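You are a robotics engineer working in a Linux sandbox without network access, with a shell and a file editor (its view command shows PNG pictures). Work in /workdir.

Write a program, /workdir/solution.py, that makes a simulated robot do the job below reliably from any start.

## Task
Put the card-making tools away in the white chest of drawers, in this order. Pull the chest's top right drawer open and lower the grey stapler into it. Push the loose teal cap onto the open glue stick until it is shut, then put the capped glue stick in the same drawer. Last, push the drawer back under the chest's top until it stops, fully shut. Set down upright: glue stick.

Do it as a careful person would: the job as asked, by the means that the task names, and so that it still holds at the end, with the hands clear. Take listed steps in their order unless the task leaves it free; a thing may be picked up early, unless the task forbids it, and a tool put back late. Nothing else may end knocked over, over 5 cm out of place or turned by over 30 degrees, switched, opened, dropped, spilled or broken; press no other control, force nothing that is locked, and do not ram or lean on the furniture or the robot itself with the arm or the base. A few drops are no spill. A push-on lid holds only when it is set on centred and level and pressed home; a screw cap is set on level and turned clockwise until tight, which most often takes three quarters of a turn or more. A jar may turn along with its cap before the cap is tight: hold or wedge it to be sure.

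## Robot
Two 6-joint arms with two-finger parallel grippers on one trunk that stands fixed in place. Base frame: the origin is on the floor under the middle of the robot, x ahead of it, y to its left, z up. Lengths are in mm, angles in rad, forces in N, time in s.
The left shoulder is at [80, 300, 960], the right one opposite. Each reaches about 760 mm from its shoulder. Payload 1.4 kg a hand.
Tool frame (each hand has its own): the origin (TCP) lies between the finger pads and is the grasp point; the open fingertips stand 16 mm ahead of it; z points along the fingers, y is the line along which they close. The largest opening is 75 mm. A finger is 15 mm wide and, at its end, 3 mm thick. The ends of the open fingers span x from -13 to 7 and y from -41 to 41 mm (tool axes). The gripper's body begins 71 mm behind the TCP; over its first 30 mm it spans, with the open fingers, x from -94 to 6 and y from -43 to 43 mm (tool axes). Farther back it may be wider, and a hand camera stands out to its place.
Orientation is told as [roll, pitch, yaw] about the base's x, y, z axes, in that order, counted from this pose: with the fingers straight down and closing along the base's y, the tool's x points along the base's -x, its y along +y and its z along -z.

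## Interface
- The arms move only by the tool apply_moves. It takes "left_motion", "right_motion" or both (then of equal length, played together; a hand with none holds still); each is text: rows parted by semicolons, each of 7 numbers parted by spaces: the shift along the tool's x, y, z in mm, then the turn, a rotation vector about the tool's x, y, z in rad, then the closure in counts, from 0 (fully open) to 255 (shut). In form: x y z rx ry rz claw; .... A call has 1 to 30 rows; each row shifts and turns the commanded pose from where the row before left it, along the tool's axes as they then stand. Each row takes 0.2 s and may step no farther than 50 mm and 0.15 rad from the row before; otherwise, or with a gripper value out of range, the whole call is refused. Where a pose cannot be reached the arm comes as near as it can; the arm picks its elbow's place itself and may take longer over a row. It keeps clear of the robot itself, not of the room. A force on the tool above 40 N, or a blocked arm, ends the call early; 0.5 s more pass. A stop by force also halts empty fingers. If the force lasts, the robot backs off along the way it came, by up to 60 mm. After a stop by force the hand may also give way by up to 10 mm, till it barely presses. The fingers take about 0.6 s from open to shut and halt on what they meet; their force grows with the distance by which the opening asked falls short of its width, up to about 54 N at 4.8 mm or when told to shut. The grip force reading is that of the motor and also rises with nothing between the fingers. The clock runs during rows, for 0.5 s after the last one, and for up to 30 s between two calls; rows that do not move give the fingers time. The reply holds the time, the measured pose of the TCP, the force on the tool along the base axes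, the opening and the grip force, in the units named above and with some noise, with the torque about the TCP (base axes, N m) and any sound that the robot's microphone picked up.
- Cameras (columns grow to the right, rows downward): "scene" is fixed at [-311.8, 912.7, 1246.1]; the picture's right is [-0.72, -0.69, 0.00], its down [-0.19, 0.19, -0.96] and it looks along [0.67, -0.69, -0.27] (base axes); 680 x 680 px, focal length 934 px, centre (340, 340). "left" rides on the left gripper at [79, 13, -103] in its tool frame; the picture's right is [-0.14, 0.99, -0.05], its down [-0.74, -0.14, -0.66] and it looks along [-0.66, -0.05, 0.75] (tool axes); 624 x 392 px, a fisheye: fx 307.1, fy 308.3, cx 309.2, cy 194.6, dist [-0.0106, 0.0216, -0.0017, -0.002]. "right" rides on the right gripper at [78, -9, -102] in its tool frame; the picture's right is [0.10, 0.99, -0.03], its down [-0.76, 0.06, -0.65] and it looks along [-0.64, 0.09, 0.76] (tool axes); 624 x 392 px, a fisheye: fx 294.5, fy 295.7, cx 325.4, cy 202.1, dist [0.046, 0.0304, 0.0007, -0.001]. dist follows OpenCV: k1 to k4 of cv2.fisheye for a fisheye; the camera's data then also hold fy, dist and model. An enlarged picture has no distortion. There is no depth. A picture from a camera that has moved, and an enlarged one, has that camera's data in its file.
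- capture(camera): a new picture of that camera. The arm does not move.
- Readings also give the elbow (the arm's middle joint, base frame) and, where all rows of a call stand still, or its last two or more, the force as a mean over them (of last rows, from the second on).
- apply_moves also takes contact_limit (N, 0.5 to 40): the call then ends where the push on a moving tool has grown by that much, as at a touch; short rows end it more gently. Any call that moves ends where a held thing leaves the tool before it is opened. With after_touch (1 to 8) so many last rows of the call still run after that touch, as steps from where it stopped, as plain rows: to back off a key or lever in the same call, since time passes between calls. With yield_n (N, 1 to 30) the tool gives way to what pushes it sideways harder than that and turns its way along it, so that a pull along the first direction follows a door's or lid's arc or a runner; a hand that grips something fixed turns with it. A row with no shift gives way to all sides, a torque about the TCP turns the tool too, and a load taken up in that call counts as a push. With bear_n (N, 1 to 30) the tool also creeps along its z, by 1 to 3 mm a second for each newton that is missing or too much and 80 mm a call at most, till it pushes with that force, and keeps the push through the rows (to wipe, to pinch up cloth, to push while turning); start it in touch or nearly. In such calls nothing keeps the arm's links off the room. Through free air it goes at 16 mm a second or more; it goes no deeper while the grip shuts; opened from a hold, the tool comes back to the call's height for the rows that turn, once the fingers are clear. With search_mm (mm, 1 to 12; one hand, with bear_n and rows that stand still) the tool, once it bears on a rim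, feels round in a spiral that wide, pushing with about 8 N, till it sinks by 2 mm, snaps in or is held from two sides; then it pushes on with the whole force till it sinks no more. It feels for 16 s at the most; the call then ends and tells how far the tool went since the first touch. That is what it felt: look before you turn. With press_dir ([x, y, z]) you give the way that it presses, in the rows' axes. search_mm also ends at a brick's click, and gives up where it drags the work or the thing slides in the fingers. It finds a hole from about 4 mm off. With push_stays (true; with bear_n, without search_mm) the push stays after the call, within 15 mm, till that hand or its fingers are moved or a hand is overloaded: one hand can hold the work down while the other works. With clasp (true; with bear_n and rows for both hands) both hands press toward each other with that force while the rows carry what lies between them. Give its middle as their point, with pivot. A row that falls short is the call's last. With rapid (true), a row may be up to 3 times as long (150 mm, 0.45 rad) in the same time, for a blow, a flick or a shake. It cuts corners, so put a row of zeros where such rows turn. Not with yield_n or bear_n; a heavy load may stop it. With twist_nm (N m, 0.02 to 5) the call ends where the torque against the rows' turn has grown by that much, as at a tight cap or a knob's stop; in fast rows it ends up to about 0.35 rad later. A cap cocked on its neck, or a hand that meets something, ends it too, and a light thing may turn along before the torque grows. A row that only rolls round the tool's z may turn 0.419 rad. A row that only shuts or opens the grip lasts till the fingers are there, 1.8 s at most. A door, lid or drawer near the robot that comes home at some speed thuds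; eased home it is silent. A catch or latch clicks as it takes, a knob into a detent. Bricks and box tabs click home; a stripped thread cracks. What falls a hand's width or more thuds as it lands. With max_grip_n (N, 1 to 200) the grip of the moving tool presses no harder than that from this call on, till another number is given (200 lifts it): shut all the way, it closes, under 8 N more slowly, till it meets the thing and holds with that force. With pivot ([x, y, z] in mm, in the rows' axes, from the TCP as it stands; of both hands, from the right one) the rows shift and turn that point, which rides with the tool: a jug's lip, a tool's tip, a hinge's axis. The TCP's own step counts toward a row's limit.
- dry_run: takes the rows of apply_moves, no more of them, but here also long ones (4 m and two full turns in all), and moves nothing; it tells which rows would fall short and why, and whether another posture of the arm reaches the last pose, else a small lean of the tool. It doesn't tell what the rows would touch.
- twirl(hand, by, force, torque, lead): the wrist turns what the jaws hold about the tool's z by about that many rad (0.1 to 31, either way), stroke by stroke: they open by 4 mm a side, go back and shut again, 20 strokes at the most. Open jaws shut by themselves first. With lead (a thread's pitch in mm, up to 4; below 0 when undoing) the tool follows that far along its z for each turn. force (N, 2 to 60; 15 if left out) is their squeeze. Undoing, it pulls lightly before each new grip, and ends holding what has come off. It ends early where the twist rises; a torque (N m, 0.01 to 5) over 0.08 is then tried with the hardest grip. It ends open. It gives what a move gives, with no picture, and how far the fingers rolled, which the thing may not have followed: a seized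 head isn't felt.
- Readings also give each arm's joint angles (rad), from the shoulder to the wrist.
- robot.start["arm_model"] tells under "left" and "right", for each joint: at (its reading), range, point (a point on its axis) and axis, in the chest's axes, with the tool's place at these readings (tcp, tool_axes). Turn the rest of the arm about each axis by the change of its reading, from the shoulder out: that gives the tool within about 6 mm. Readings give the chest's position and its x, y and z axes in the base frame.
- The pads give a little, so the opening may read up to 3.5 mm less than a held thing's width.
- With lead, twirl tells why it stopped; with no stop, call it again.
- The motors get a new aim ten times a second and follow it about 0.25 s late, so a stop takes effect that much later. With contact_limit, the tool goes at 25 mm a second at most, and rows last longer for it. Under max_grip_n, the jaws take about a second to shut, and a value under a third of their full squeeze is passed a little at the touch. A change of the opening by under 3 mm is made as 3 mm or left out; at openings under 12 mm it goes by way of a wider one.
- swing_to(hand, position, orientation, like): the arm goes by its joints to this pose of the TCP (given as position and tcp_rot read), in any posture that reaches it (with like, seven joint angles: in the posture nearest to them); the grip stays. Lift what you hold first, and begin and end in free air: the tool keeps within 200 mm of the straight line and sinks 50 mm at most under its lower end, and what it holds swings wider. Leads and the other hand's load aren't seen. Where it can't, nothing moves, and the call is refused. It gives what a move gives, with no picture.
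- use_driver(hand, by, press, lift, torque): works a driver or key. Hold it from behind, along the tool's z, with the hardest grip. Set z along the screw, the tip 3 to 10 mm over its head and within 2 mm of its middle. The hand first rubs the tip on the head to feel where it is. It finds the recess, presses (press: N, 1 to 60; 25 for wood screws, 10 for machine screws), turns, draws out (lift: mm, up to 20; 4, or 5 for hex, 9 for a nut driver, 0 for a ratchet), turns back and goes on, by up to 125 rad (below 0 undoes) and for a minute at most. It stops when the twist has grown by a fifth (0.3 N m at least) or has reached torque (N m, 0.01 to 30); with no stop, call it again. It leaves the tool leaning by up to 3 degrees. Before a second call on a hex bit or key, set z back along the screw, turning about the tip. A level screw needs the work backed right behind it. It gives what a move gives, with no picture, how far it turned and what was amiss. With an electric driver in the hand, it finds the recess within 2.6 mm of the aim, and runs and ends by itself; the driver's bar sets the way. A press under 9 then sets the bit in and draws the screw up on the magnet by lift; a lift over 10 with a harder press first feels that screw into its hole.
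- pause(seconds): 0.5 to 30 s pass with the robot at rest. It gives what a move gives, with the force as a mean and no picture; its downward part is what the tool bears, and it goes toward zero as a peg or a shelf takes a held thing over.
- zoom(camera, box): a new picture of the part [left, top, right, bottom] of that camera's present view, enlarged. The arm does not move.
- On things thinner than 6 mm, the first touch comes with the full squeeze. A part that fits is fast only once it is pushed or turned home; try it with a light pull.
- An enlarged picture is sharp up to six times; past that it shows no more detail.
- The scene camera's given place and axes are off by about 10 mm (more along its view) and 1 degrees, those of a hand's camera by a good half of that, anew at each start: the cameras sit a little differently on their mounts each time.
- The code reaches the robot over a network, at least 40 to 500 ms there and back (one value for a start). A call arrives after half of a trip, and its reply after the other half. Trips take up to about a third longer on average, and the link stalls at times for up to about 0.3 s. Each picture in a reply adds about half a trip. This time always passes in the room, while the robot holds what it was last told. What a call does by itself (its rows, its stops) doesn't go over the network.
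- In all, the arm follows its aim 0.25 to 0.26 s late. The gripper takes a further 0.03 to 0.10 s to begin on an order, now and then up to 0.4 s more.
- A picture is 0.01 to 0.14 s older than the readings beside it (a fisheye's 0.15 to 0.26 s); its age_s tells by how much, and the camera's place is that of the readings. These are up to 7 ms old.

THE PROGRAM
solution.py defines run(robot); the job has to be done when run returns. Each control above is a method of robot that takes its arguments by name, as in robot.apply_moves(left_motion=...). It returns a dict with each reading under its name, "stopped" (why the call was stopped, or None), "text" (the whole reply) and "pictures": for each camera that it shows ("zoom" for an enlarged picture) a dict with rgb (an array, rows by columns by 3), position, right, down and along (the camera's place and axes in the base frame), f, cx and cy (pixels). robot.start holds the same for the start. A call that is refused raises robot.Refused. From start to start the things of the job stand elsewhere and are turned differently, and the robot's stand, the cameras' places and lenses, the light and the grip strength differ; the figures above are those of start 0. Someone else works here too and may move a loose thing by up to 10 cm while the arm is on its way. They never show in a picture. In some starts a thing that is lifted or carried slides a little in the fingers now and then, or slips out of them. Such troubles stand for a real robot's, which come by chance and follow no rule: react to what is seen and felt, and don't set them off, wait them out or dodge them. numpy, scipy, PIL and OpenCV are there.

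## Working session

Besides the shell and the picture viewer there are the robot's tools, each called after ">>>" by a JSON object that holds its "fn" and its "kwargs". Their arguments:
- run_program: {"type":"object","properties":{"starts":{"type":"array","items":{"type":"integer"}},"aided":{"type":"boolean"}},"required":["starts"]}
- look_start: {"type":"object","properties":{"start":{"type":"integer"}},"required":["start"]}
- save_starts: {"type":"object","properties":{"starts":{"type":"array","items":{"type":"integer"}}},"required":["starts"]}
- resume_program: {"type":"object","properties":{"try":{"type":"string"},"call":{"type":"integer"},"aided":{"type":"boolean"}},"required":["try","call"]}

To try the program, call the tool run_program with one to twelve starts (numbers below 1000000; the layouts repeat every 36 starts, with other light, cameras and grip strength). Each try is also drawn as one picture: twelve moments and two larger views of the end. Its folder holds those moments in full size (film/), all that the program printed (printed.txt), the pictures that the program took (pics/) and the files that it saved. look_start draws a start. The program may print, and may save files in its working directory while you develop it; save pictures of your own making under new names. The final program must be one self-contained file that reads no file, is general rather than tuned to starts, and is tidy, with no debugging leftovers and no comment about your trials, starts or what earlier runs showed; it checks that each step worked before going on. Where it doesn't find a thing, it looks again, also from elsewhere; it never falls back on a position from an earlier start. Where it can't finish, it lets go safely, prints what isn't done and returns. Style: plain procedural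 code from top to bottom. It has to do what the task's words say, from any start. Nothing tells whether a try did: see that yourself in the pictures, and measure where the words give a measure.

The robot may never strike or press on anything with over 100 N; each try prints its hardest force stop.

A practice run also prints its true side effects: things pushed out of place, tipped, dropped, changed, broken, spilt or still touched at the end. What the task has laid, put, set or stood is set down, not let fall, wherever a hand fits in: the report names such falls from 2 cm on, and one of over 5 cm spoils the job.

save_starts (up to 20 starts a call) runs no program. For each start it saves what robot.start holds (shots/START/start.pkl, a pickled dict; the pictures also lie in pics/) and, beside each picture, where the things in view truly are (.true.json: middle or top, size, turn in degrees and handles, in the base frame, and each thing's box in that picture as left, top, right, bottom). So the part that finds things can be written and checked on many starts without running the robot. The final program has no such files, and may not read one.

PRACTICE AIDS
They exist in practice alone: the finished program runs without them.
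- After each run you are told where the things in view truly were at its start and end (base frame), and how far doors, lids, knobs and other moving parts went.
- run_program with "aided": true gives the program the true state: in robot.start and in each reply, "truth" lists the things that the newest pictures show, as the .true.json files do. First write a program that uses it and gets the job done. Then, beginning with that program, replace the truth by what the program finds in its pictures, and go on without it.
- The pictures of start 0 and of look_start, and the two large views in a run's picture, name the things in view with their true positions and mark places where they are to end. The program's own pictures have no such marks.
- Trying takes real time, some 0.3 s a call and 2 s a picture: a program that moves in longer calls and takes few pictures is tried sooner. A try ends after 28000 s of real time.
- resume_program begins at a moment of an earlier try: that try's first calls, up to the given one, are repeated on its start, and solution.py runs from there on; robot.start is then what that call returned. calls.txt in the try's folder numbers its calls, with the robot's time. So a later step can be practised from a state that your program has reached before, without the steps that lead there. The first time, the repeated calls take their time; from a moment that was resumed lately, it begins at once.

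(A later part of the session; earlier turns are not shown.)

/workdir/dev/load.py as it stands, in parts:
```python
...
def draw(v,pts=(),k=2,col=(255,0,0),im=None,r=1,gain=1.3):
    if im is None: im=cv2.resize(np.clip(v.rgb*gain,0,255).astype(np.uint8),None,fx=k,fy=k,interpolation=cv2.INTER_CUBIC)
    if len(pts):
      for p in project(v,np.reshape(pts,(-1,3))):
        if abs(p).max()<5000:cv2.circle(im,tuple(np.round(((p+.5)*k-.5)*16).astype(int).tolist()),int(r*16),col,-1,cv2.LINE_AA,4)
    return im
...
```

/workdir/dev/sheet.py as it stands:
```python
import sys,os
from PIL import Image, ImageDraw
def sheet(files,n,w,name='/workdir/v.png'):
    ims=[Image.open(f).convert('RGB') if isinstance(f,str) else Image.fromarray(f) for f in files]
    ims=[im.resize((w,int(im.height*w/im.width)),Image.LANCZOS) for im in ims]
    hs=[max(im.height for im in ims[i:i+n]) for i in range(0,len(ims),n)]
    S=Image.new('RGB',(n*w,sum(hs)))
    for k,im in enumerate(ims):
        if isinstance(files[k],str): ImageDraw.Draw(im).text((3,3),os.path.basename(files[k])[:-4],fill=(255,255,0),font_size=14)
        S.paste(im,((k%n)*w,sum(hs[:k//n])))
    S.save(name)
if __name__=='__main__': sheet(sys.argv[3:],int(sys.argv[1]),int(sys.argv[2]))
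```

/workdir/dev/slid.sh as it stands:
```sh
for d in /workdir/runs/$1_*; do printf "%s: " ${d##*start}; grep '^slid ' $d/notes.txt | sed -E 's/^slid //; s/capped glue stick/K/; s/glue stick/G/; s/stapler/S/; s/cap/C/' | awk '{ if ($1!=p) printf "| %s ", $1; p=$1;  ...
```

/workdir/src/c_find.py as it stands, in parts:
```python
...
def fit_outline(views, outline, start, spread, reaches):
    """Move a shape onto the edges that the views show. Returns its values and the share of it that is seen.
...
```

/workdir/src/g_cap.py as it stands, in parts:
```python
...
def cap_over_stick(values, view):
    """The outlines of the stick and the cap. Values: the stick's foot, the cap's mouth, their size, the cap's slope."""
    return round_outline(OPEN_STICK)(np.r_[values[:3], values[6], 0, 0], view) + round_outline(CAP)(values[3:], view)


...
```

>>> {"fn": "run_program", "kwargs": {"starts": [123,128,129,133,134,135,136,137,138,139,140,141], "aided": true}}

```text
start 123: the program ran to its end; ended at 469 s after 265 calls; force stops 0; side effects: none; picture: runs/024_start123/film.png
truly, at the start (base frame, mm): top right craft chest drawer middle [442.0, -842.0, 722.0], slid to 0.0 (shut 0.0, open 333.0); stapler middle [590.0, -607.0, 860.0], turned -159.0 degrees; glue stick middle [659.0, -522.0, 889.0], turned 113.0 degrees; dish cloth middle [473.0, -872.0, 845.0], its own corners [[448.0, -651.0, 845.0], [260.0, -888.0, 846.0], [494.0, -1082.0, 845.0], [682.0, -845.0, 847.0]], 100% lying open; stapler arm middle [588.0, -607.0, 885.0], turned to -0.0 degrees (shut 0.0, open 9.0)
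truly, at the end (base frame, mm): top right craft chest drawer middle [442.0, -842.0, 722.0], slid to -0.0 (shut 0.0, open 333.0); glue stick middle [361.0, -919.0, 733.0], turned 59.0 degrees
truly, parts that move: top right craft chest drawer slides from 0 (shut) to 333 (open) mm: 0 at the start, 0 to 206 on the way, -0 at the end; stapler arm turns from 0 (shut) to 9 (open) degrees: -0 at the start, -0 to -0 on the way, -0 at the end; second right craft chest drawer slides from 0 (shut) to 333 (open) mm: 0 at the start, 0 to 0 on the way, 0 at the end; top left craft chest drawer slides from 0 (shut) to 333 (open) mm: 0 at the start, 0 to 0 on the way, 0 at the end; third right craft chest drawer slides from 0 (shut) to 333 (open) mm: 0 at the start, 0 to 0 on the way, 0 at the end; wave folder flap turns from 0 (shut) to 178 (open) degrees: -0 at the start, -0 to -0 on the way, -0 at the end; brick folder flap turns from 0 (shut) to 178 (open) degrees: -0 at the start, -0 to -0 on the way, -0 at the end; hole punch lever turns from 0 (shut) to 16 (open) degrees: -0 at the start, -0 to -0 on the way, -0 at the end

start 128: the program ran to its end; ended at 601 s after 354 calls; force stops 0; side effects: none; picture: runs/024_start128/film.png
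truly, at the start (base frame, mm): top right craft chest drawer middle [386.0, -863.0, 722.0], slid to 0.0 (shut 0.0, open 333.0); stapler middle [543.0, -617.0, 860.0], turned 52.0 degrees; glue stick middle [671.0, -526.0, 891.0], turned -10.0 degrees; dish cloth middle [417.0, -892.0, 845.0], its own corners [[393.0, -672.0, 845.0], [203.0, -908.0, 846.0], [437.0, -1102.0, 845.0], [626.0, -866.0, 847.0]], 100% lying open; tea bag pocket middle [704.0, 1.0, 784.0], its own corners [[695.0, 52.0, 784.0], [656.0, -18.0, 784.0], [714.0, -50.0, 784.0], [753.0, 19.0, 784.0]], 100% lying open
truly, at the end (base frame, mm): top right craft chest drawer middle [386.0, -863.0, 722.0], slid to -0.0 (shut 0.0, open 333.0); glue stick middle [270.0, -916.0, 735.0], turned -103.0 degrees
truly, parts that move: top right craft chest drawer slides from 0 (shut) to 333 (open) mm: 0 at the start, 0 to 219.3 on the way, -0 at the end; stapler arm turns from 0 (shut) to 9 (open) degrees: -0 at the start, -0 to -0 on the way, -0 at the end; dye pump slides from 0 (shut) to 13 (open) mm: -0 at the start, -0 to -0 on the way, -0 at the end; second right craft chest drawer slides from 0 (shut) to 333 (open) mm: 0 at the start, 0 to 0 on the way, 0 at the end; top left craft chest drawer slides from 0 (shut) to 333 (open) mm: 0 at the start, 0 to 0 on the way, 0 at the end; third right craft chest drawer slides from 0 (shut) to 333 (open) mm: 0 at the start, 0 to 0 on the way, 0 at the end; brick folder flap turns from 0 (shut) to 178 (open) degrees: -0 at the start, -0 to -0 on the way, -0 at the end; wave folder flap turns from 0 (shut) to 178 (open) degrees: -0 at the start, -0 to -0 on the way, -0 at the end
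MISHAP stow_stapler the stapler slid in the fingers
MISHAP cap_stick the glue stick does not keep still

start 129: the program ran to its end; ended at 459 s after 285 calls; force stops 0; side effects: none; picture: runs/024_start129/film.png
truly, at the start (base frame, mm): top right craft chest drawer middle [451.0, -861.0, 722.0], slid to 0.0 (shut 0.0, open 333.0); stapler middle [504.0, -595.0, 861.0], turned -129.0 degrees; glue stick middle [533.0, -636.0, 887.0], turned -161.0 degrees; stapler arm middle [503.0, -597.0, 886.0], turned to -0.0 degrees (shut 0.0, open 9.0); dish cloth middle [482.0, -890.0, 845.0], its own corners [[452.0, -670.0, 846.0], [270.0, -913.0, 846.0], [510.0, -1100.0, 845.0], [691.0, -858.0, 847.0]], 100% lying open
truly, at the end (base frame, mm): top right craft chest drawer middle [451.0, -861.0, 722.0], slid to -0.0 (shut 0.0, open 333.0); glue stick middle [339.0, -922.0, 731.0], turned 111.0 degrees
truly, parts that move: top right craft chest drawer slides from 0 (shut) to 333 (open) mm: 0 at the start, 0 to 216.1 on the way, -0 at the end; stapler arm turns from 0 (shut) to 9 (open) degrees: -0 at the start, -0 to -0 on the way, -0 at the end; second right craft chest drawer slides from 0 (shut) to 333 (open) mm: 0 at the start, 0 to 0 on the way, 0 at the end; top left craft chest drawer slides from 0 (shut) to 333 (open) mm: 0 at the start, 0 to 0 on the way, 0 at the end; third right craft chest drawer slides from 0 (shut) to 333 (open) mm: 0 at the start, 0 to 0 on the way, 0 at the end; wave folder flap turns from 0 (shut) to 178 (open) degrees: -0 at the start, -0 to -0 on the way, -0 at the end; hole punch lever turns from 0 (shut) to 16 (open) degrees: -0 at the start, -0 to -0 on the way, -0 at the end; dye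 pump slides from 0 (shut) to 13 (open) mm: -0 at the start, -0 to -0 on the way, -0 at the end

start 133: the program ran to its end; ended at 464 s after 263 calls; force stops 0; side effects: none; picture: runs/024_start133/film.png
truly, at the start (base frame, mm): top right craft chest drawer middle [440.0, 840.0, 722.0], slid to 0.0 (shut 0.0, open 333.0); stapler middle [179.0, 756.0, 860.0], turned -52.0 degrees; glue stick middle [37.0, 764.0, 887.0], turned 123.0 degrees; stapler arm middle [180.0, 755.0, 885.0], turned to -0.0 degrees (shut 0.0, open 9.0); glue stick cap middle [-10.0, 770.0, 861.0], turned 37.0 degrees; top left craft chest drawer middle [82.0, 853.0, 722.0], slid to 0.0 (shut 0.0, open 333.0); dish cloth middle [444.0, 883.0, 845.0], its own corners [[287.0, 725.0, 845.0], [590.0, 727.0, 846.0], [594.0, 1031.0, 845.0], [291.0, 1029.0, 847.0]], 100% lying open; hole punch lever middle [216.0, 1032.0, 899.0], turned to -0.0 degrees (shut 0.0, open 16.0); second left craft chest drawer middle [82.0, 853.0, 549.0], slid to 0.0 (shut 0.0, open 333.0); hole punch middle [215.0, 1042.0, 862.0], turned 2.0 degrees; paper offcut middle [-220.0, 564.0, 785.0], its own corners [[-216.0, 503.0, 785.0], [-199.0, 622.0, 785.0], [-224.0, 625.0, 785.0], [-241.0, 507.0, 785.0]], 100% lying open
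truly, at the end (base frame, mm): top right craft chest drawer middle [440.0, 840.0, 722.0], slid to -0.0 (shut 0.0, open 333.0); stapler middle [459.0, 832.0, 707.0], turned -154.0 degrees; glue stick middle [343.0, 838.0, 730.0], turned 0.0 degrees
truly, parts that move: top right craft chest drawer slides from 0 (shut) to 333 (open) mm: 0 at the start, 0 to 231 on the way, -0 at the end; stapler arm turns from 0 (shut) to 9 (open) degrees: -0 at the start, -0 to -0 on the way, -0 at the end; top left craft chest drawer slides from 0 (shut) to 333 (open) mm: 0 at the start, 0 to 0 on the way, 0 at the end; hole punch lever turns from 0 (shut) to 16 (open) degrees: -0 at the start, -0 to -0 on the way, -0 at the end; second left craft chest drawer slides from 0 (shut) to 333 (open) mm: 0 at the start, 0 to 0 on the way, 0 at the end; dye pump slides from 0 (shut) to 13 (open) mm: -0 at the start, -0 to -0 on the way, -0 at the end; second right craft chest drawer slides from 0 (shut) to 333 (open) mm: 0 at the start, 0 to 0 on the way, 0 at the end; third right craft chest drawer slides from 0 (shut) to 333 (open) mm: 0 at the start, 0 to 0 on the way, 0 at the end

start 134: the program ran to its end; ended at 402 s after 255 calls; force stops 0; side effects: none; picture: runs/024_start134/film.png
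truly, at the start (base frame, mm): top right craft chest drawer middle [300.0, -934.0, 726.0], slid to 0.0 (shut 0.0, open 333.0); stapler middle [282.0, -765.0, 864.0], turned 40.0 degrees; glue stick middle [571.0, -687.0, 896.0], turned 86.0 degrees; paper offcut middle [605.0, -287.0, 789.0], its own corners [[561.0, -244.0, 789.0], [628.0, -344.0, 789.0], [649.0, -330.0, 789.0], [582.0, -230.0, 789.0]], 100% lying open; tea bag pocket middle [670.0, -201.0, 789.0], its own corners [[621.0, -182.0, 789.0], [661.0, -252.0, 789.0], [718.0, -219.0, 789.0], [678.0, -149.0, 789.0]], 100% lying open; glue stick cap middle [570.0, -576.0, 867.0], turned -131.0 degrees; card blank middle [729.0, -295.0, 789.0], its own corners [[743.0, -222.0, 789.0], [656.0, -306.0, 789.0], [715.0, -367.0, 789.0], [802.0, -284.0, 789.0]], 100% lying open; tea bag pocket middle [747.0, -129.0, 789.0], its own corners [[746.0, -77.0, 789.0], [696.0, -140.0, 789.0], [748.0, -181.0, 789.0], [798.0, -118.0, 789.0]], 100% lying open; dye pump middle [764.0, -467.0, 943.0], slid to -0.0 (shut 0.0, open 13.0); walnut dye bottle middle [775.0, -474.0, 849.0], turned -124.0 degrees; tea bag pocket middle [804.0, -205.0, 789.0], its own corners [[821.0, -156.0, 789.0], [753.0, -199.0, 789.0], [788.0, -255.0, 789.0], [856.0, -212.0, 789.0]], 100% lying open
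truly, at the end (base frame, mm): top right craft chest drawer middle [300.0, -934.0, 726.0], slid to -0.0 (shut 0.0, open 333.0); glue stick middle [180.0, -969.0, 740.0], turned -9.0 degrees; paper offcut middle [605.0, -287.0, 789.0], its own corners [[561.0, -244.0, 789.0], [628.0, -344.0, 789.0], [649.0, -330.0, 789.0], [582.0, -230.0, 789.0]], 100% lying open
truly, parts that move: top right craft chest drawer slides from 0 (shut) to 333 (open) mm: 0 at the start, 0 to 220.3 on the way, -0 at the end; dye pump slides from 0 (shut) to 13 (open) mm: -0 at the start, -0 to -0 on the way, -0 at the end; stapler arm turns from 0 (shut) to 9 (open) degrees: -0 at the start, -0 to -0 on the way, -0 at the end; second right craft chest drawer slides from 0 (shut) to 333 (open) mm: 0 at the start, 0 to 0 on the way, 0 at the end; top left craft chest drawer slides from 0 (shut) to 333 (open) mm: 0 at the start, 0 to 0 on the way, 0 at the end; third right craft chest drawer slides from 0 (shut) to 333 (open) mm: 0 at the start, 0 to 0 on the way, 0 at the end; brick folder flap turns from 0 (shut) to 178 (open) degrees: -0 at the start, -0 to -0 on the way, -0 at the end; wave folder flap turns from 0 (shut) to 178 (open) degrees: -0 at the start, -0 to -0 on the way, -0 at the end

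start 135: the program ran to its end; ended at 403 s after 252 calls; force stops 0; side effects: none; picture: runs/024_start135/film.png
truly, at the start (base frame, mm): top right craft chest drawer middle [747.0, 429.0, 722.0], slid to 0.0 (shut 0.0, open 333.0); stapler middle [478.0, 550.0, 861.0], turned -41.0 degrees; glue stick middle [429.0, 750.0, 888.0], turned 35.0 degrees; paper offcut middle [77.0, 678.0, 785.0], its own corners [[38.0, 631.0, 785.0], [132.0, 706.0, 785.0], [116.0, 726.0, 785.0], [23.0, 650.0, 785.0]], 100% lying open; glue stick cap middle [358.0, 674.0, 862.0], turned -82.0 degrees; dye pump middle [220.0, 833.0, 939.0], slid to -0.0 (shut 0.0, open 13.0); walnut dye bottle middle [232.0, 839.0, 846.0], turned -66.0 degrees; card blank middle [74.0, 802.0, 785.0], its own corners [[1.0, 810.0, 785.0], [91.0, 731.0, 785.0], [147.0, 794.0, 785.0], [57.0, 874.0, 785.0]], 100% lying open; tea bag pocket middle [-15.0, 735.0, 785.0], its own corners [[-29.0, 685.0, 785.0], [37.0, 731.0, 785.0], [-1.0, 785.0, 785.0], [-66.0, 739.0, 785.0]], 100% lying open; stapler arm middle [479.0, 549.0, 886.0], turned to -0.0 degrees (shut 0.0, open 9.0); top left craft chest drawer middle [495.0, 683.0, 722.0], slid to 0.0 (shut 0.0, open 333.0); tea jug middle [299.0, 955.0, 835.0], turned 87.0 degrees; wooden tray middle [128.0, 961.0, 797.0], turned -48.0 degrees; teaspoon middle [197.0, 1029.0, 792.0], turned -43.0 degrees
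truly, at the end (base frame, mm): top right craft chest drawer middle [747.0, 429.0, 722.0], slid to -0.0 (shut 0.0, open 333.0); stapler middle [732.0, 415.0, 708.0], turned -9.0 degrees; glue stick middle [669.0, 490.0, 732.0], turned -56.0 degrees
truly, parts that move: top right craft chest drawer slides from 0 (shut) to 333 (open) mm: 0 at the start, 0 to 237.1 on the way, -0 at the end; dye pump slides from 0 (shut) to 13 (open) mm: -0 at the start, -0 to -0 on the way, -0 at the end; stapler arm turns from 0 (shut) to 9 (open) degrees: -0 at the start, -0 to -0 on the way, -0 at the end; top left craft chest drawer slides from 0 (shut) to 333 (open) mm: 0 at the start, 0 to 0 on the way, 0 at the end; second right craft chest drawer slides from 0 (shut) to 333 (open) mm: 0 at the start, 0 to 0 on the way, 0 at the end; third right craft chest drawer slides from 0 (shut) to 333 (open) mm: 0 at the start, 0 to 0 on the way, 0 at the end; hole punch lever turns from 0 (shut) to 16 (open) degrees: -0 at the start, -0 to -0 on the way, -0 at the end; second left craft chest drawer slides from 0 (shut) to 333 (open) mm: 0 at the start, 0 to 0 on the way, 0 at the end

start 136: the program ran to its end; ended at 469 s after 270 calls; force stops 0; side effects: none; picture: runs/024_start136/film.png
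truly, at the start (base frame, mm): top right craft chest drawer middle [389.0, -893.0, 723.0], slid to 0.0 (shut 0.0, open 333.0); stapler middle [506.0, -665.0, 861.0], turned 42.0 degrees; glue stick middle [576.0, -688.0, 893.0], turned 164.0 degrees; stapler arm middle [507.0, -664.0, 886.0], turned to -0.0 degrees (shut 0.0, open 9.0); dish cloth middle [418.0, -924.0, 846.0], its own corners [[408.0, -702.0, 846.0], [204.0, -927.0, 847.0], [426.0, -1135.0, 846.0], [629.0, -911.0, 848.0]], 100% lying open
truly, at the end (base frame, mm): top right craft chest drawer middle [389.0, -893.0, 723.0], slid to -0.0 (shut 0.0, open 333.0); glue stick middle [286.0, -959.0, 736.0], turned 90.0 degrees
truly, parts that move: top right craft chest drawer slides from 0 (shut) to 333 (open) mm: 0 at the start, 0 to 229.2 on the way, -0 at the end; stapler arm turns from 0 (shut) to 9 (open) degrees: -0 at the start, -0 to -0 on the way, -0 at the end; second right craft chest drawer slides from 0 (shut) to 333 (open) mm: 0 at the start, 0 to 0 on the way, 0 at the end; top left craft chest drawer slides from 0 (shut) to 333 (open) mm: 0 at the start, 0 to 0 on the way, 0 at the end; third right craft chest drawer slides from 0 (shut) to 333 (open) mm: 0 at the start, 0 to 0 on the way, 0 at the end; brick folder flap turns from 0 (shut) to 178 (open) degrees: -0 at the start, -0 to -0 on the way, -0 at the end; wave folder flap turns from 0 (shut) to 178 (open) degrees: -0 at the start, -0 to -0 on the way, -0 at the end; hole punch lever turns from 0 (shut) to 16 (open) degrees: -0 at the start, -0 to -0 on the way, -0 at the end

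start 137: the program ran to its end; ended at 445 s after 272 calls; force stops 0; side effects: none; picture: runs/024_start137/film.png
truly, at the start (base frame, mm): top right craft chest drawer middle [496.0, 763.0, 720.0], slid to 0.0 (shut 0.0, open 333.0); stapler middle [229.0, 783.0, 859.0], turned -80.0 degrees; glue stick middle [103.0, 813.0, 891.0], turned 125.0 degrees; stapler arm middle [230.0, 781.0, 884.0], turned to -0.0 degrees (shut 0.0, open 9.0); glue stick cap middle [55.0, 724.0, 861.0], turned -27.0 degrees; top left craft chest drawer middle [141.0, 806.0, 720.0], slid to 0.0 (shut 0.0, open 333.0); hole punch lever middle [304.0, 958.0, 897.0], turned to -0.0 degrees (shut 0.0, open 16.0); dish cloth middle [503.0, 806.0, 843.0], its own corners [[334.0, 662.0, 844.0], [636.0, 639.0, 844.0], [665.0, 941.0, 843.0], [364.0, 964.0, 845.0]], 100% lying open; hole punch middle [305.0, 968.0, 861.0], turned -7.0 degrees; second left craft chest drawer middle [141.0, 806.0, 547.0], slid to 0.0 (shut 0.0, open 333.0); walnut dye bottle middle [-171.0, 767.0, 844.0], turned -25.0 degrees; dye pump middle [-177.0, 755.0, 937.0], slid to -0.0 (shut 0.0, open 13.0); paper offcut middle [-184.0, 544.0, 783.0], its own corners [[-185.0, 482.0, 783.0], [-159.0, 599.0, 783.0], [-183.0, 605.0, 783.0], [-210.0, 488.0, 783.0]], 100% lying open
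truly, at the end (base frame, mm): top right craft chest drawer middle [496.0, 763.0, 720.0], slid to -0.0 (shut 0.0, open 333.0); stapler middle [528.0, 753.0, 705.0], turned -159.0 degrees; glue stick middle [400.0, 780.0, 735.0], turned 37.0 degrees
truly, parts that move: top right craft chest drawer slides from 0 (shut) to 333 (open) mm: 0 at the start, 0 to 231.7 on the way, -0 at the end; stapler arm turns from 0 (shut) to 9 (open) degrees: -0 at the start, -0 to -0 on the way, -0 at the end; top left craft chest drawer slides from 0 (shut) to 333 (open) mm: 0 at the start, 0 to 0 on the way, 0 at the end; hole punch lever turns from 0 (shut) to 16 (open) degrees: -0 at the start, -0 to -0 on the way, -0 at the end; second left craft chest drawer slides from 0 (shut) to 333 (open) mm: 0 at the start, 0 to 0 on the way, 0 at the end; dye pump slides from 0 (shut) to 13 (open) mm: -0 at the start, -0 to -0 on the way, -0 at the end; second right craft chest drawer slides from 0 (shut) to 333 (open) mm: 0 at the start, 0 to 0 on the way, 0 at the end; third right craft chest drawer slides from 0 (shut) to 333 (open) mm: 0 at the start, 0 to 0 on the way, 0 at the end

start 138: the program ran to its end; ended at 529 s after 253 calls; force stops 0; side effects: none; picture: runs/024_start138/film.png
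truly, at the start (base frame, mm): top right craft chest drawer middle [698.0, 291.0, 716.0], slid to 0.0 (shut 0.0, open 333.0); stapler middle [433.0, 494.0, 854.0], turned -35.0 degrees; glue stick middle [521.0, 534.0, 885.0], turned -151.0 degrees; stapler arm middle [434.0, 493.0, 879.0], turned to -0.0 degrees (shut 0.0, open 9.0); glue stick cap middle [323.0, 570.0, 856.0], turned -38.0 degrees; top left craft chest drawer middle [462.0, 559.0, 716.0], slid to 0.0 (shut 0.0, open 333.0)
truly, at the end (base frame, mm): top right craft chest drawer middle [698.0, 291.0, 716.0], slid to -0.0 (shut 0.0, open 333.0); stapler middle [693.0, 277.0, 701.0], turned -21.0 degrees; glue stick middle [611.0, 344.0, 729.0], turned 152.0 degrees; glue stick cap middle [611.0, 344.0, 765.0], turned -121.0 degrees
truly, parts that move: top right craft chest drawer slides from 0 (shut) to 333 (open) mm: 0 at the start, 0 to 233.6 on the way, -0 at the end; stapler arm turns from 0 (shut) to 9 (open) degrees: -0 at the start, -0 to -0 on the way, -0 at the end; top left craft chest drawer slides from 0 (shut) to 333 (open) mm: 0 at the start, 0 to 0 on the way, 0 at the end; dye pump slides from 0 (shut) to 13 (open) mm: -0 at the start, -0 to -0 on the way, -0 at the end; hole punch lever turns from 0 (shut) to 16 (open) degrees: -0 at the start, -0 to -0 on the way, -0 at the end; second right craft chest drawer slides from 0 (shut) to 333 (open) mm: 0 at the start, 0 to 0 on the way, 0 at the end; third right craft chest drawer slides from 0 (shut) to 333 (open) mm: 0 at the start, 0 to 0 on the way, 0 at the end; second left craft chest drawer slides from 0 (shut) to 333 (open) mm: 0 at the start, 0 to 0 on the way, 0 at the end

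start 139: the program ran to its end; ended at 556 s after 312 calls; force stops 0; side effects: none; picture: runs/024_start139/film.png
truly, at the start (base frame, mm): top right craft chest drawer middle [458.0, 839.0, 720.0], slid to 0.0 (shut 0.0, open 333.0); stapler middle [156.0, 792.0, 858.0], turned 7.0 degrees; glue stick middle [52.0, 829.0, 887.0], turned -1.0 degrees; stapler arm middle [158.0, 792.0, 884.0], turned to -0.0 degrees (shut 0.0, open 9.0); glue stick cap middle [6.0, 798.0, 860.0], turned -15.0 degrees; top left craft chest drawer middle [103.0, 881.0, 720.0], slid to 0.0 (shut 0.0, open 333.0); dish cloth middle [465.0, 882.0, 843.0], its own corners [[297.0, 737.0, 844.0], [599.0, 715.0, 844.0], [627.0, 1018.0, 843.0], [325.0, 1040.0, 845.0]], 100% lying open; paper offcut middle [-221.0, 617.0, 783.0], its own corners [[-222.0, 556.0, 783.0], [-196.0, 673.0, 783.0], [-220.0, 679.0, 783.0], [-247.0, 562.0, 783.0]], 100% lying open; second left craft chest drawer middle [103.0, 881.0, 547.0], slid to 0.0 (shut 0.0, open 333.0); hole punch middle [267.0, 1043.0, 861.0], turned -7.0 degrees; dye pump middle [-195.0, 834.0, 937.0], slid to -0.0 (shut 0.0, open 13.0); walnut dye bottle middle [-200.0, 846.0, 843.0], turned 20.0 degrees
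truly, at the end (base frame, mm): top right craft chest drawer middle [458.0, 839.0, 720.0], slid to 0.0 (shut 0.0, open 333.0); stapler middle [450.0, 784.0, 705.0], turned 13.0 degrees; glue stick middle [419.0, 841.0, 734.0], turned -59.0 degrees
truly, parts that move: top right craft chest drawer slides from 0 (shut) to 333 (open) mm: 0 at the start, 0 to 234.2 on the way, 0 at the end; stapler arm turns from 0 (shut) to 9 (open) degrees: -0 at the start, -0 to -0 on the way, -0 at the end; top left craft chest drawer slides from 0 (shut) to 333 (open) mm: 0 at the start, 0 to 0 on the way, 0 at the end; second left craft chest drawer slides from 0 (shut) to 333 (open) mm: 0 at the start, 0 to 0 on the way, 0 at the end; dye pump slides from 0 (shut) to 13 (open) mm: -0 at the start, -0 to -0 on the way, -0 at the end; second right craft chest drawer slides from 0 (shut) to 333 (open) mm: 0 at the start, 0 to 0 on the way, 0 at the end; third right craft chest drawer slides from 0 (shut) to 333 (open) mm: 0 at the start, 0 to 0 on the way, 0 at the end; hole punch lever turns from 0 (shut) to 16 (open) degrees: -0 at the start, -0 to -0 on the way, -0 at the end
MISHAP cap_stick the cap and the glue stick are not seen together

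start 140: the program ran to its end; ended at 392 s after 249 calls; force stops 0; side effects: none; picture: runs/024_start140/film.png
truly, at the start (base frame, mm): top right craft chest drawer middle [722.0, 278.0, 716.0], slid to 0.0 (shut 0.0, open 333.0); stapler middle [534.0, 397.0, 855.0], turned -158.0 degrees; glue stick middle [521.0, 578.0, 882.0], turned 21.0 degrees; stapler arm middle [532.0, 396.0, 880.0], turned to -0.0 degrees (shut 0.0, open 9.0); dish cloth middle [756.0, 303.0, 839.0], its own corners [[535.0, 318.0, 840.0], [735.0, 91.0, 840.0], [967.0, 287.0, 839.0], [767.0, 514.0, 841.0]], 100% lying open; glue stick cap middle [351.0, 560.0, 856.0], turned -89.0 degrees; top left craft chest drawer middle [498.0, 557.0, 716.0], slid to 0.0 (shut 0.0, open 333.0); hole punch lever middle [720.0, 551.0, 896.0], turned to -0.0 degrees (shut 0.0, open 16.0); hole punch middle [728.0, 557.0, 857.0], turned -51.0 degrees; second right craft chest drawer middle [722.0, 278.0, 543.0], slid to 0.0 (shut 0.0, open 333.0); second left craft chest drawer middle [498.0, 557.0, 543.0], slid to 0.0 (shut 0.0, open 333.0)
truly, at the end (base frame, mm): top right craft chest drawer middle [722.0, 278.0, 716.0], slid to -0.0 (shut 0.0, open 333.0); stapler middle [705.0, 278.0, 701.0], turned 160.0 degrees; glue stick middle [657.0, 372.0, 726.0], turned -64.0 degrees
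truly, parts that move: top right craft chest drawer slides from 0 (shut) to 333 (open) mm: 0 at the start, 0 to 233.6 on the way, -0 at the end; stapler arm turns from 0 (shut) to 9 (open) degrees: -0 at the start, -0 to -0 on the way, -0 at the end; top left craft chest drawer slides from 0 (shut) to 333 (open) mm: 0 at the start, 0 to 0 on the way, 0 at the end; hole punch lever turns from 0 (shut) to 16 (open) degrees: -0 at the start, -0 to -0 on the way, -0 at the end; second right craft chest drawer slides from 0 (shut) to 333 (open) mm: 0 at the start, 0 to 0 on the way, 0 at the end; second left craft chest drawer slides from 0 (shut) to 333 (open) mm: 0 at the start, 0 to 0 on the way, 0 at the end; dye pump slides from 0 (shut) to 13 (open) mm: -0 at the start, -0 to -0 on the way, -0 at the end; third right craft chest drawer slides from 0 (shut) to 333 (open) mm: 0 at the start, 0 to 0 on the way, 0 at the end

start 141: the program ran to its end; ended at 450 s after 289 calls; force stops 0; side effects: none; picture: runs/024_start141/film.png
truly, at the start (base frame, mm): top right craft chest drawer middle [700.0, 242.0, 716.0], slid to 0.0 (shut 0.0, open 333.0); stapler middle [457.0, 384.0, 854.0], turned -145.0 degrees; glue stick middle [450.0, 516.0, 880.0], turned 140.0 degrees; stapler arm middle [456.0, 383.0, 879.0], turned to -0.0 degrees (shut 0.0, open 9.0); glue stick cap middle [313.0, 506.0, 854.0], turned -92.0 degrees; top left craft chest drawer middle [453.0, 502.0, 716.0], slid to 0.0 (shut 0.0, open 333.0); paper offcut middle [36.0, 507.0, 778.0], its own corners [[-4.0, 460.0, 778.0], [91.0, 533.0, 778.0], [76.0, 553.0, 778.0], [-20.0, 480.0, 778.0]], 100% lying open; dye pump middle [175.0, 666.0, 932.0], slid to -0.0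 (shut 0.0, open 13.0); walnut dye bottle middle [187.0, 671.0, 839.0], turned -65.0 degrees; second left craft chest drawer middle [453.0, 502.0, 542.0], slid to 0.0 (shut 0.0, open 333.0); hole punch lever middle [676.0, 515.0, 895.0], turned to -0.0 degrees (shut 0.0, open 16.0); dish cloth middle [732.0, 271.0, 839.0], its own corners [[510.0, 267.0, 839.0], [729.0, 57.0, 840.0], [943.0, 272.0, 839.0], [726.0, 482.0, 841.0]], 100% lying open; card blank middle [35.0, 630.0, 778.0], its own corners [[-38.0, 640.0, 778.0], [51.0, 559.0, 778.0], [108.0, 621.0, 778.0], [20.0, 702.0, 778.0]], 100% lying open; hole punch middle [683.0, 522.0, 857.0], turned -46.0 degrees
truly, at the end (base frame, mm): top right craft chest drawer middle [700.0, 242.0, 716.0], slid to -0.0 (shut 0.0, open 333.0); stapler middle [697.0, 197.0, 701.0], turned 144.0 degrees; glue stick middle [614.0, 290.0, 723.0], turned 75.0 degrees; glue stick cap middle [614.0, 290.0, 756.0], turned -178.0 degrees; top left craft chest drawer middle [453.0, 502.0, 716.0], slid to 0.0 (shut 0.0, open 333.0); dye pump middle [175.0, 666.0, 932.0], slid to -0.0 (shut 0.0, open 13.0); paper offcut middle [36.0, 507.0, 778.0], its own corners [[-4.0, 460.0, 778.0], [91.0, 533.0, 778.0], [76.0, 553.0, 778.0], [-20.0, 480.0, 778.0]], 100% lying open; hole punch lever middle [676.0, 515.0, 895.0], turned to -0.0 degrees (shut 0.0, open 16.0)
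truly, parts that move: top right craft chest drawer slides from 0 (shut) to 333 (open) mm: 0 at the start, 0 to 218.3 on the way, -0 at the end; stapler arm turns from 0 (shut) to 9 (open) degrees: -0 at the start, -0 to -0 on the way, -0 at the end; top left craft chest drawer slides from 0 (shut) to 333 (open) mm: 0 at the start, 0 to 0 on the way, 0 at the end; dye pump slides from 0 (shut) to 13 (open) mm: -0 at the start, -0 to -0 on the way, -0 at the end; second left craft chest drawer slides from 0 (shut) to 333 (open) mm: 0 at the start, 0 to 0 on the way, 0 at the end; hole punch lever turns from 0 (shut) to 16 (open) degrees: -0 at the start, -0 to -0 on the way, -0 at the end; second right craft chest drawer slides from 0 (shut) to 333 (open) mm: 0 at the start, 0 to 0 on the way, 0 at the end; third right craft chest drawer slides from 0 (shut) to 333 (open) mm: 0 at the start, 0 to 0 on the way, 0 at the end
MISHAP cap_stick the cap and the glue stick are not seen together
```

```bash
cd /workdir; cp -r src dev/src_bak_024; sh dev/slid.sh 024 | cut -c1-170; for s in 128 139 141; do echo == $s; grep -B9 "^MISHAP cap" runs/024_start$s/notes.txt | grep -v "^fit\|^stapler" | sed -E 's/ +/ /g' | cut -c1-130; done; for d in runs/024_*; do grep "^left" $d/notes.txt | tail -1 | cut -c6-; done
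```

```text
123: | S .. -2(0.38/0.12) . -1(0.45/0.14) | G ...| C ...| K .....
128: | S  1(1.03/0.73)  25(0.46/0.17) . 4(0.4/0.17)  4(0.5/0.08)  4(0.44/0.06) | G ...| C ...| K .....
129: | S . 0(0.4/0.33)  0(0.21/0.16)  0(0.18/0.16) | G ...| C .....| K ......
133: | S  -1(0.79/0.32) . -1(0.45/0.15)  -1(0.49/0.14) | G ..| C ...| K ....
134: | S ...| G ...| C ...| K .....
135: | S ....| G ...| C ...| K ....
136: | S  -1(0.82/0.19)  -4(0.68/0.11)  -4(0.53/0.16)  -1(0.92/0.08) | G ...| C ....| K .....
137: | S .....| G ...| C ...| K ....
138: | S . 0(0.68/0.45) .. 0(0.27/0.18) | G ...| C ....| K ....
139: | S .... 0(0.3/0.19) | G ...| C ........| K ....
140: | S ....| G ...| C ...| K ....
141: | S .....| G ..| C .........| K .....
== 128
round 4 0.37 [ 683.48 -530.88 840.81 89.92 0. 0. ] 0.91
in place [ 2.89 0.78 -0.74]
astride [ -1.44 -0.93 -10.18]
round 4 0.37 [ 680.61 -531.69 841.37 89.4 0. 0. ] 0.95
round 1 0.4 [ 606.86 -463.96 840. 88.25 0. 0. ] 1.
move glue stick 0.9 0.54 1.72
round 4 0.35 [ 683.71 -531.05 841.07 89.94 0. 0. ] 0.93
in place [ 3.1 0.63 -0.3 ]
astride [-1.46 -0.53 -9.29]
MISHAP cap_stick the glue stick does not keep still [192, -749, 707, 0] [671, -526, 891, 0] [598, -459, 862, 0]
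== 139
round 1 0.35 [ 8.65 800.74 847.44 84.43 0. 0. ] 1.
in place [ 0.11 -0.8 1.09]
before grip [-0.69 0.76 1.13] [422, 550, 705, 0] [143, 762, 887, 0] [6, 798, 860, 0]
gripped 24.1 [-0.79 3.17 3.96]
lifted [422, 550, 705, 0] [143, 762, 887, 0] [5, 802, 890, 1]
slid cap 0 0.81 0.11
carry 0.06 0. 0. 0. 0.5
slid cap 0 0.77 0.16
slid cap 0 0.73 0.25
MISHAP cap_stick the cap and the glue stick are not seen together [422, 550, 705, 0] [143, 762, 887, 0] [142, 767, 971, 1]
== 141
in place [-1.55 -0.77 1. ]
before grip [-0.38 0.54 2.29] [538, 47, 701, 0] [422, 428, 880, 0] [313, 506, 854, 0]
gripped 22.6 [0.95 1.17 3.59]
lifted [538, 47, 701, 0] [422, 428, 880, 0] [313, 507, 880, 0]
slid cap 0 0.57 0.11
carry 0.06 0. 0. 0. 0.5
slid cap 0 0.46 -0.03
slid cap 0 0.56 0.17
line up 0.8 [2.7 1.04 0. ] 25.17 true [ 1.6 1.5 80. 1. 0. ] [ 0.94 -1.02 0.56 3.31 1.22 0.7 0.03 -0.01 0.05]
MISHAP cap_stick the cap and the glue stick are not seen together [538, 47, 701, 0] [422, 428, 880, 0] [420, 427, 941, 1]
[208, -717, 707, 0] [205, -783, 733, 0] [205, -783, 767, 0]
[192, -749, 707, 0] [105, -771, 735, 0] [105, -771, 771, 0]
[260, -707, 707, 0] [172, -785, 731, 0] [172, -785, 764, 0]
[450, 601, 707, 0] [335, 607, 730, 0] [335, 607, 763, 0]
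[121, -731, 711, 0] [38, -799, 740, 0] [38, -799, 777, 0]
[564, 247, 708, 0] [500, 323, 732, 0] [500, 323, 765, 0]
[203, -786, 708, 4] [123, -797, 736, 0] [123, -797, 773, 0]
[501, 523, 705, 0] [372, 550, 735, 0] [372, 550, 772, 0]
[517, 122, 701, 0] [435, 189, 729, 0] [435, 189, 765, 0]
[422, 551, 705, 0] [392, 607, 734, 0] [392, 607, 768, 0]
[522, 131, 701, 0] [474, 226, 726, 0] [474, 226, 760, 0]
[538, 47, 701, 0] [456, 140, 723, 0] [456, 140, 756, 0]
```

```bash
cd /workdir/dev; cat > t38.py <<'E'
from load import *
from sheet import sheet
ims=[]
for s,ks in ((139,(1,3)),(141,(1,2))):
    job=pickle.load(open(f'/workdir/runs/024_start{s}/log.pkl','rb'))
    for k in ks:
        v,start,values,_=job.log[k]
        if len(values)!=9: print('skip',s,k);continue
        values,seen=fit_outline([v], cap_over_stick, start, [3, 3, 1.5, 3, 3, 3, 2, 0.04, 0.04], (7, 4, 2, 1, 0.7));print(s,k,seen,(values-start).round(2))
        im=draw(v,np.vstack([c[1] for c in cap_over_stick(start,v)]),k=1,col=(255,255,0),r=2)
        ims.append(draw(v,np.vstack([c[1] for c in cap_over_stick(values,v)]),k=1,im=im,r=2)[:,150:-150])
sheet(ims,4,350)
E
python3 t38.py; cd ..;  grep -h "^line up" runs/02[124]_*/notes.txt | awk '{print $3}' | sort -n | awk '{a[NR]=$1} END {for(i=0;i<=10;i++) printf "%s ", a[int(1+(NR-1)*i/10)]; print NR}'
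```

```text
139 1 0.6360054373762439 [ 1.21 -0.92  0.76 -0.12  1.43 -3.77  0.85 -0.04  0.01]
139 3 0.7746246197547709 [ 0.11  0.25 -0.12 -0.69 -2.04  1.39  1.33  0.01 -0.  ]
141 1 0.8030346527375497 [ 0.94 -1.02  0.56  3.31  1.22  0.7   0.03 -0.01  0.05]
141 2 0.6830356621975306 [ 1.33 -0.39  0.5   2.54  1.13  1.32 -0.    0.02 -0.03]
0.75 0.79 0.8 0.81 0.82 0.83 0.84 0.84 0.85 0.87 0.95 150
```

View /workdir/v.png

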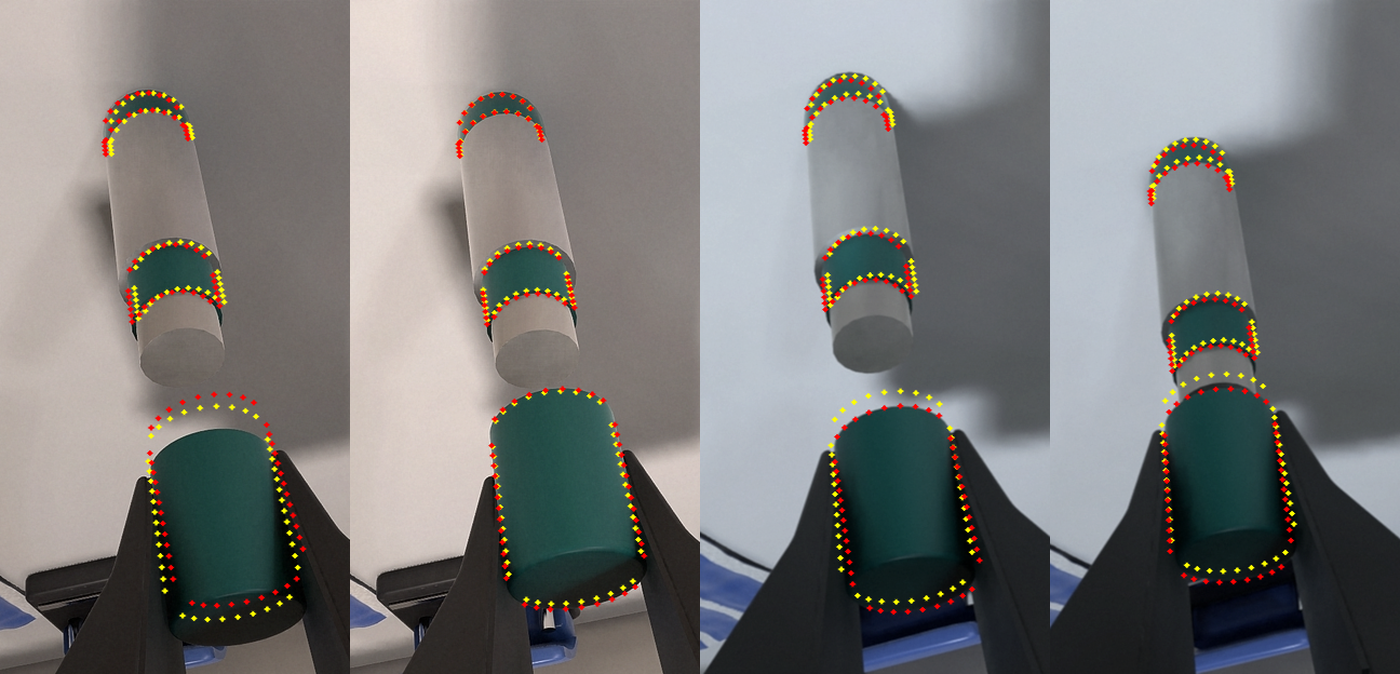

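```bash
cd /workdir && wc -l src/*.py && cat dev/build.sh && cat src/g_cap.py
```

```text
  224 src/a_core.py
  207 src/b_camera.py
  282 src/c_find.py
  136 src/d_plan.py
   14 src/dev_note.py
  222 src/e_job.py
  330 src/f_move.py
  143 src/g_cap.py
  103 src/h_run.py
 1661 total
cd /workdir && cat src/*.py > solution.py && python -c "import solution" && (python -m pyflakes solution.py 2>/dev/null; true)


# ---------------------------------------------------------------- capping the glue stick

SHOULDER, SEAT = OPEN_STICK[2][1], OPEN_STICK[2][0]  # the top and the foot of the stick's neck


def way_to_cap(job, tilt):
    """The cost of the best way to bring the cap down on the stick at this tilt, and its tool axes."""
    stick, skew = job.things['glue stick'], np.arange(-0.8, 0.81, 0.2)
    tools = attitude(azimuth(job.arm, stick.foot) + skew, tilt)
    places = stick.foot + np.outer(job.things['cap'].hold + np.array([SEAT * stick.size, stick.size + LIFT]), UP)
    costs = strain(job.arm, obstacles(job, ['glue stick', 'cap']), places, tools[:, None], 45) + skew ** 2 + 2 * (tilt - 0.25) ** 2
    return costs.min(), tools[costs.argmin()]


def cap_over_stick(values, view):
    """The outlines of the stick and the cap. Values: the stick's foot, the cap's mouth, their size, the cap's slope."""
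    return round_outline(OPEN_STICK)(np.r_[values[:3], values[6], 0, 0], view) + round_outline(CAP)(values[3:], view)


def line_up(job, tool, aim):
    """Bring the cap's mouth to just over the stick, off its middle by aim, by close views that show both.

    Returns the TCP's place that the hand is told for the mouth to be level with the stick's top, and the mouth in tool axes.
    """
    arm, stick = job.arm, job.things['glue stick']
    drift = 3 * UP
    for attempt in range(8):
        view = look_closely(arm, stick.foot + 0.8 * stick.size * UP, 1.7 * stick.size)
        view.free[:] = 1
        place, axes = tool_in(arm, view)
        start = np.r_[stick.foot, place + axes @ job.held.foot, stick.size, 0, 0]
        for shift in np.outer([0, 7, -7, 14, -14], np.r_[axes[:, 1], np.zeros(6)]):
            values, seen = fit_outline([view], cap_over_stick, start + shift, [3, 3, 1.5, 3, 3, 3, 2, 0.04, 0.04], (7, 4, 2, 1, 0.7))
            if seen > 0.7:
                break
        else:
            job.log.append((view, start, values, arm.reply.get('truth')))  # DEV
            raise Failed('the cap and the glue stick are not seen together')
        top, mouth = values[:3] + values[6] * UP + aim, (values[3:6] - place) @ axes
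        off = (values[3:6] - top) * [1, 1, 0]
        job.log.append((view, start, values, arm.reply.get('truth')))  # DEV
        note('line up', seen, off @ about(2, heading_of(tool)), values[5] - top[2], 'true', true_off(job, tool), values - start)  # DEV
        if attempt and np.linalg.norm(off) < 0.4 + 0.25 * attempt or attempt == 7:
            break
        drift += 0.65 * (top + 7 * UP - values[3:6]) * (attempt > 0)
        glide(arm, top + 18 * UP + 5 * tool[:, 1] + drift - tool @ mouth, tool, 8, rest=0)
        glide(arm, top + 7 * UP + drift - tool @ mouth, tool, 3)
    stick.foot, stick.size = values[:3], values[6]
    return forward(arm, arm.goal)[0] - (values[5] - top[2]) * UP, mouth


def true_off(job, tool):  # DEV
    T = {t['name']: t for t in job.arm.reply.get('truth', [])}  # DEV
    if 'glue stick' not in T or 'glue stick cap' not in T: return ''  # DEV
    c, g = T['glue stick cap'], T['glue stick']  # DEV
    return np.r_[(np.array(c['centre']) - g['centre']) @ about(2, heading_of(tool)), c['tilt'], g['tilt']].round(1)  # DEV


def depth_of(job, mouth):
    """How far the cap's mouth is under the stick's top, as a share of the stick's height."""
    stick, (place, axes) = job.things['glue stick'], pose_now(job.arm)
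    return 1 - (place + axes @ mouth - stick.foot)[2] / stick.size


def wiggle(arm, place, tool, mouth):
    """Rock the cap round its mouth, which also goes round in a small circle, so that it slips over the neck."""
    angle = np.linspace(0, 4 * np.pi, 25)[1:]
    aside = level(angle) * np.clip(np.minimum(angle, 4 * np.pi - angle) / 2, 0, 1)[:, None]
    tools = turn(0.07 * np.cross(aside, UP)) @ tool
    follow(arm, inverse(arm, place + tool @ mouth + 4 * aside - tools @ mouth, tools)[0], rest=2)


def set_cap_on(job, tool):
    """Slide the cap over the glue and the neck. Returns the TCP's place and the mouth in tool axes."""
    arm, stick = job.arm, job.things['glue stick']
    for aim in (0, -2, 2, -1, 1):
        place, mouth = line_up(job, tool, aim * level(heading_of(tool)))
        down = place - 0.26 * stick.size * UP
        glide(arm, place - 0.1 * stick.size * UP, tool, 2.5)
        note('lowered', depth_of(job, mouth), true_off(job, tool), reading(arm, 'ft_force'))  # DEV
        for _ in range(4 if depth_of(job, mouth) > 0.04 else 0):
            wiggle(arm, down, tool, mouth)
            note('wiggled', depth_of(job, mouth), true_off(job, tool), reading(arm, 'ft_force'))  # DEV
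            if depth_of(job, mouth) > 1 - SHOULDER + 0.055:
                return down, mouth
        glide(arm, place + LIFT * UP, tool, 3)
    raise Failed('the cap does not go onto the glue stick')


def press_cap(job, place, tool, mouth):
    """Push straight down, a little harder at each step, and follow the cap as it sinks. Then ease off."""
    arm, stick = job.arm, job.things['glue stick']
    with suppress(Failed):  # a stop by force means that it has been pressed hard enough
        for force in np.arange(3, 31, 3):
            place = np.r_[place[:2], pose_now(arm)[0][2]]
            follow(arm, np.linspace(arm.goal, inverse(arm, place, tool)[0], 4)[1:], push=-force * UP)
            note('press', force, depth_of(job, mouth), miss(arm), true_off(job, tool), reading(arm, 'ft_force'))  # DEV
            if depth_of(job, mouth) > 0.55:
                break
    place[2] = (stick.foot + SEAT * stick.size * UP - tool @ mouth)[2] - 3
    follow(arm, np.linspace(arm.goal, inverse(arm, place, tool)[0], 14), push=np.zeros(3))
    note('pressed', depth_of(job, mouth), true_off(job, tool))  # DEV
    relax(arm)


def cap_holds(job, tool, mouth):
    """Lift the cap a little and see whether the stick comes along. If so, the hand now holds the capped stick."""
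    arm, stick, loose = job.arm, job.things['glue stick'], job.held
    place, axes = pose_now(arm)
    job.things[CAPPED] = new_thing(CAPPED, np.r_[stick.foot, stick.size])
    note_hold(job, CAPPED, loose.tilt, mouth - SEAT * stick.size * axes[2])
    glide(arm, place + 18 * UP, tool, 3)
    if slide_in_hand(job) < (pose_now(arm)[0] - place)[2] / 2:
        look_in_hand(job)
        job.things[CAPPED].hold = -job.held.foot @ axes[2]
        del job.things['glue stick'], job.things['cap']
        job.on_top = [CAPPED]
        return True
    del job.things[CAPPED]
    job.held = loose
    glide(arm, place, tool, 3)
    return False


def cap_stick(job):
    if job.held:
        let_go(job)
    for name in ('glue stick', 'cap'):
        if awkwardness(job, name, (job.things.get(name) or locate(job, name)).foot) > 1.5:
            move(job, name, *places_on_top(job, name))
    locate(job, 'glue stick')
    take(job, 'cap', lambda tilt: way_to_cap(job, tilt)[0])
    stick, tool = job.things['glue stick'], way_to_cap(job, job.held.tilt)[1]
    carry(job, stick.foot + stick.size * UP, tool)
    place, mouth = set_cap_on(job, tool)
    for _ in range(3):
        press_cap(job, place, tool, mouth)
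        if cap_holds(job, tool, mouth):
            return True
        wiggle(job.arm, place, tool, mouth)
    return False
```

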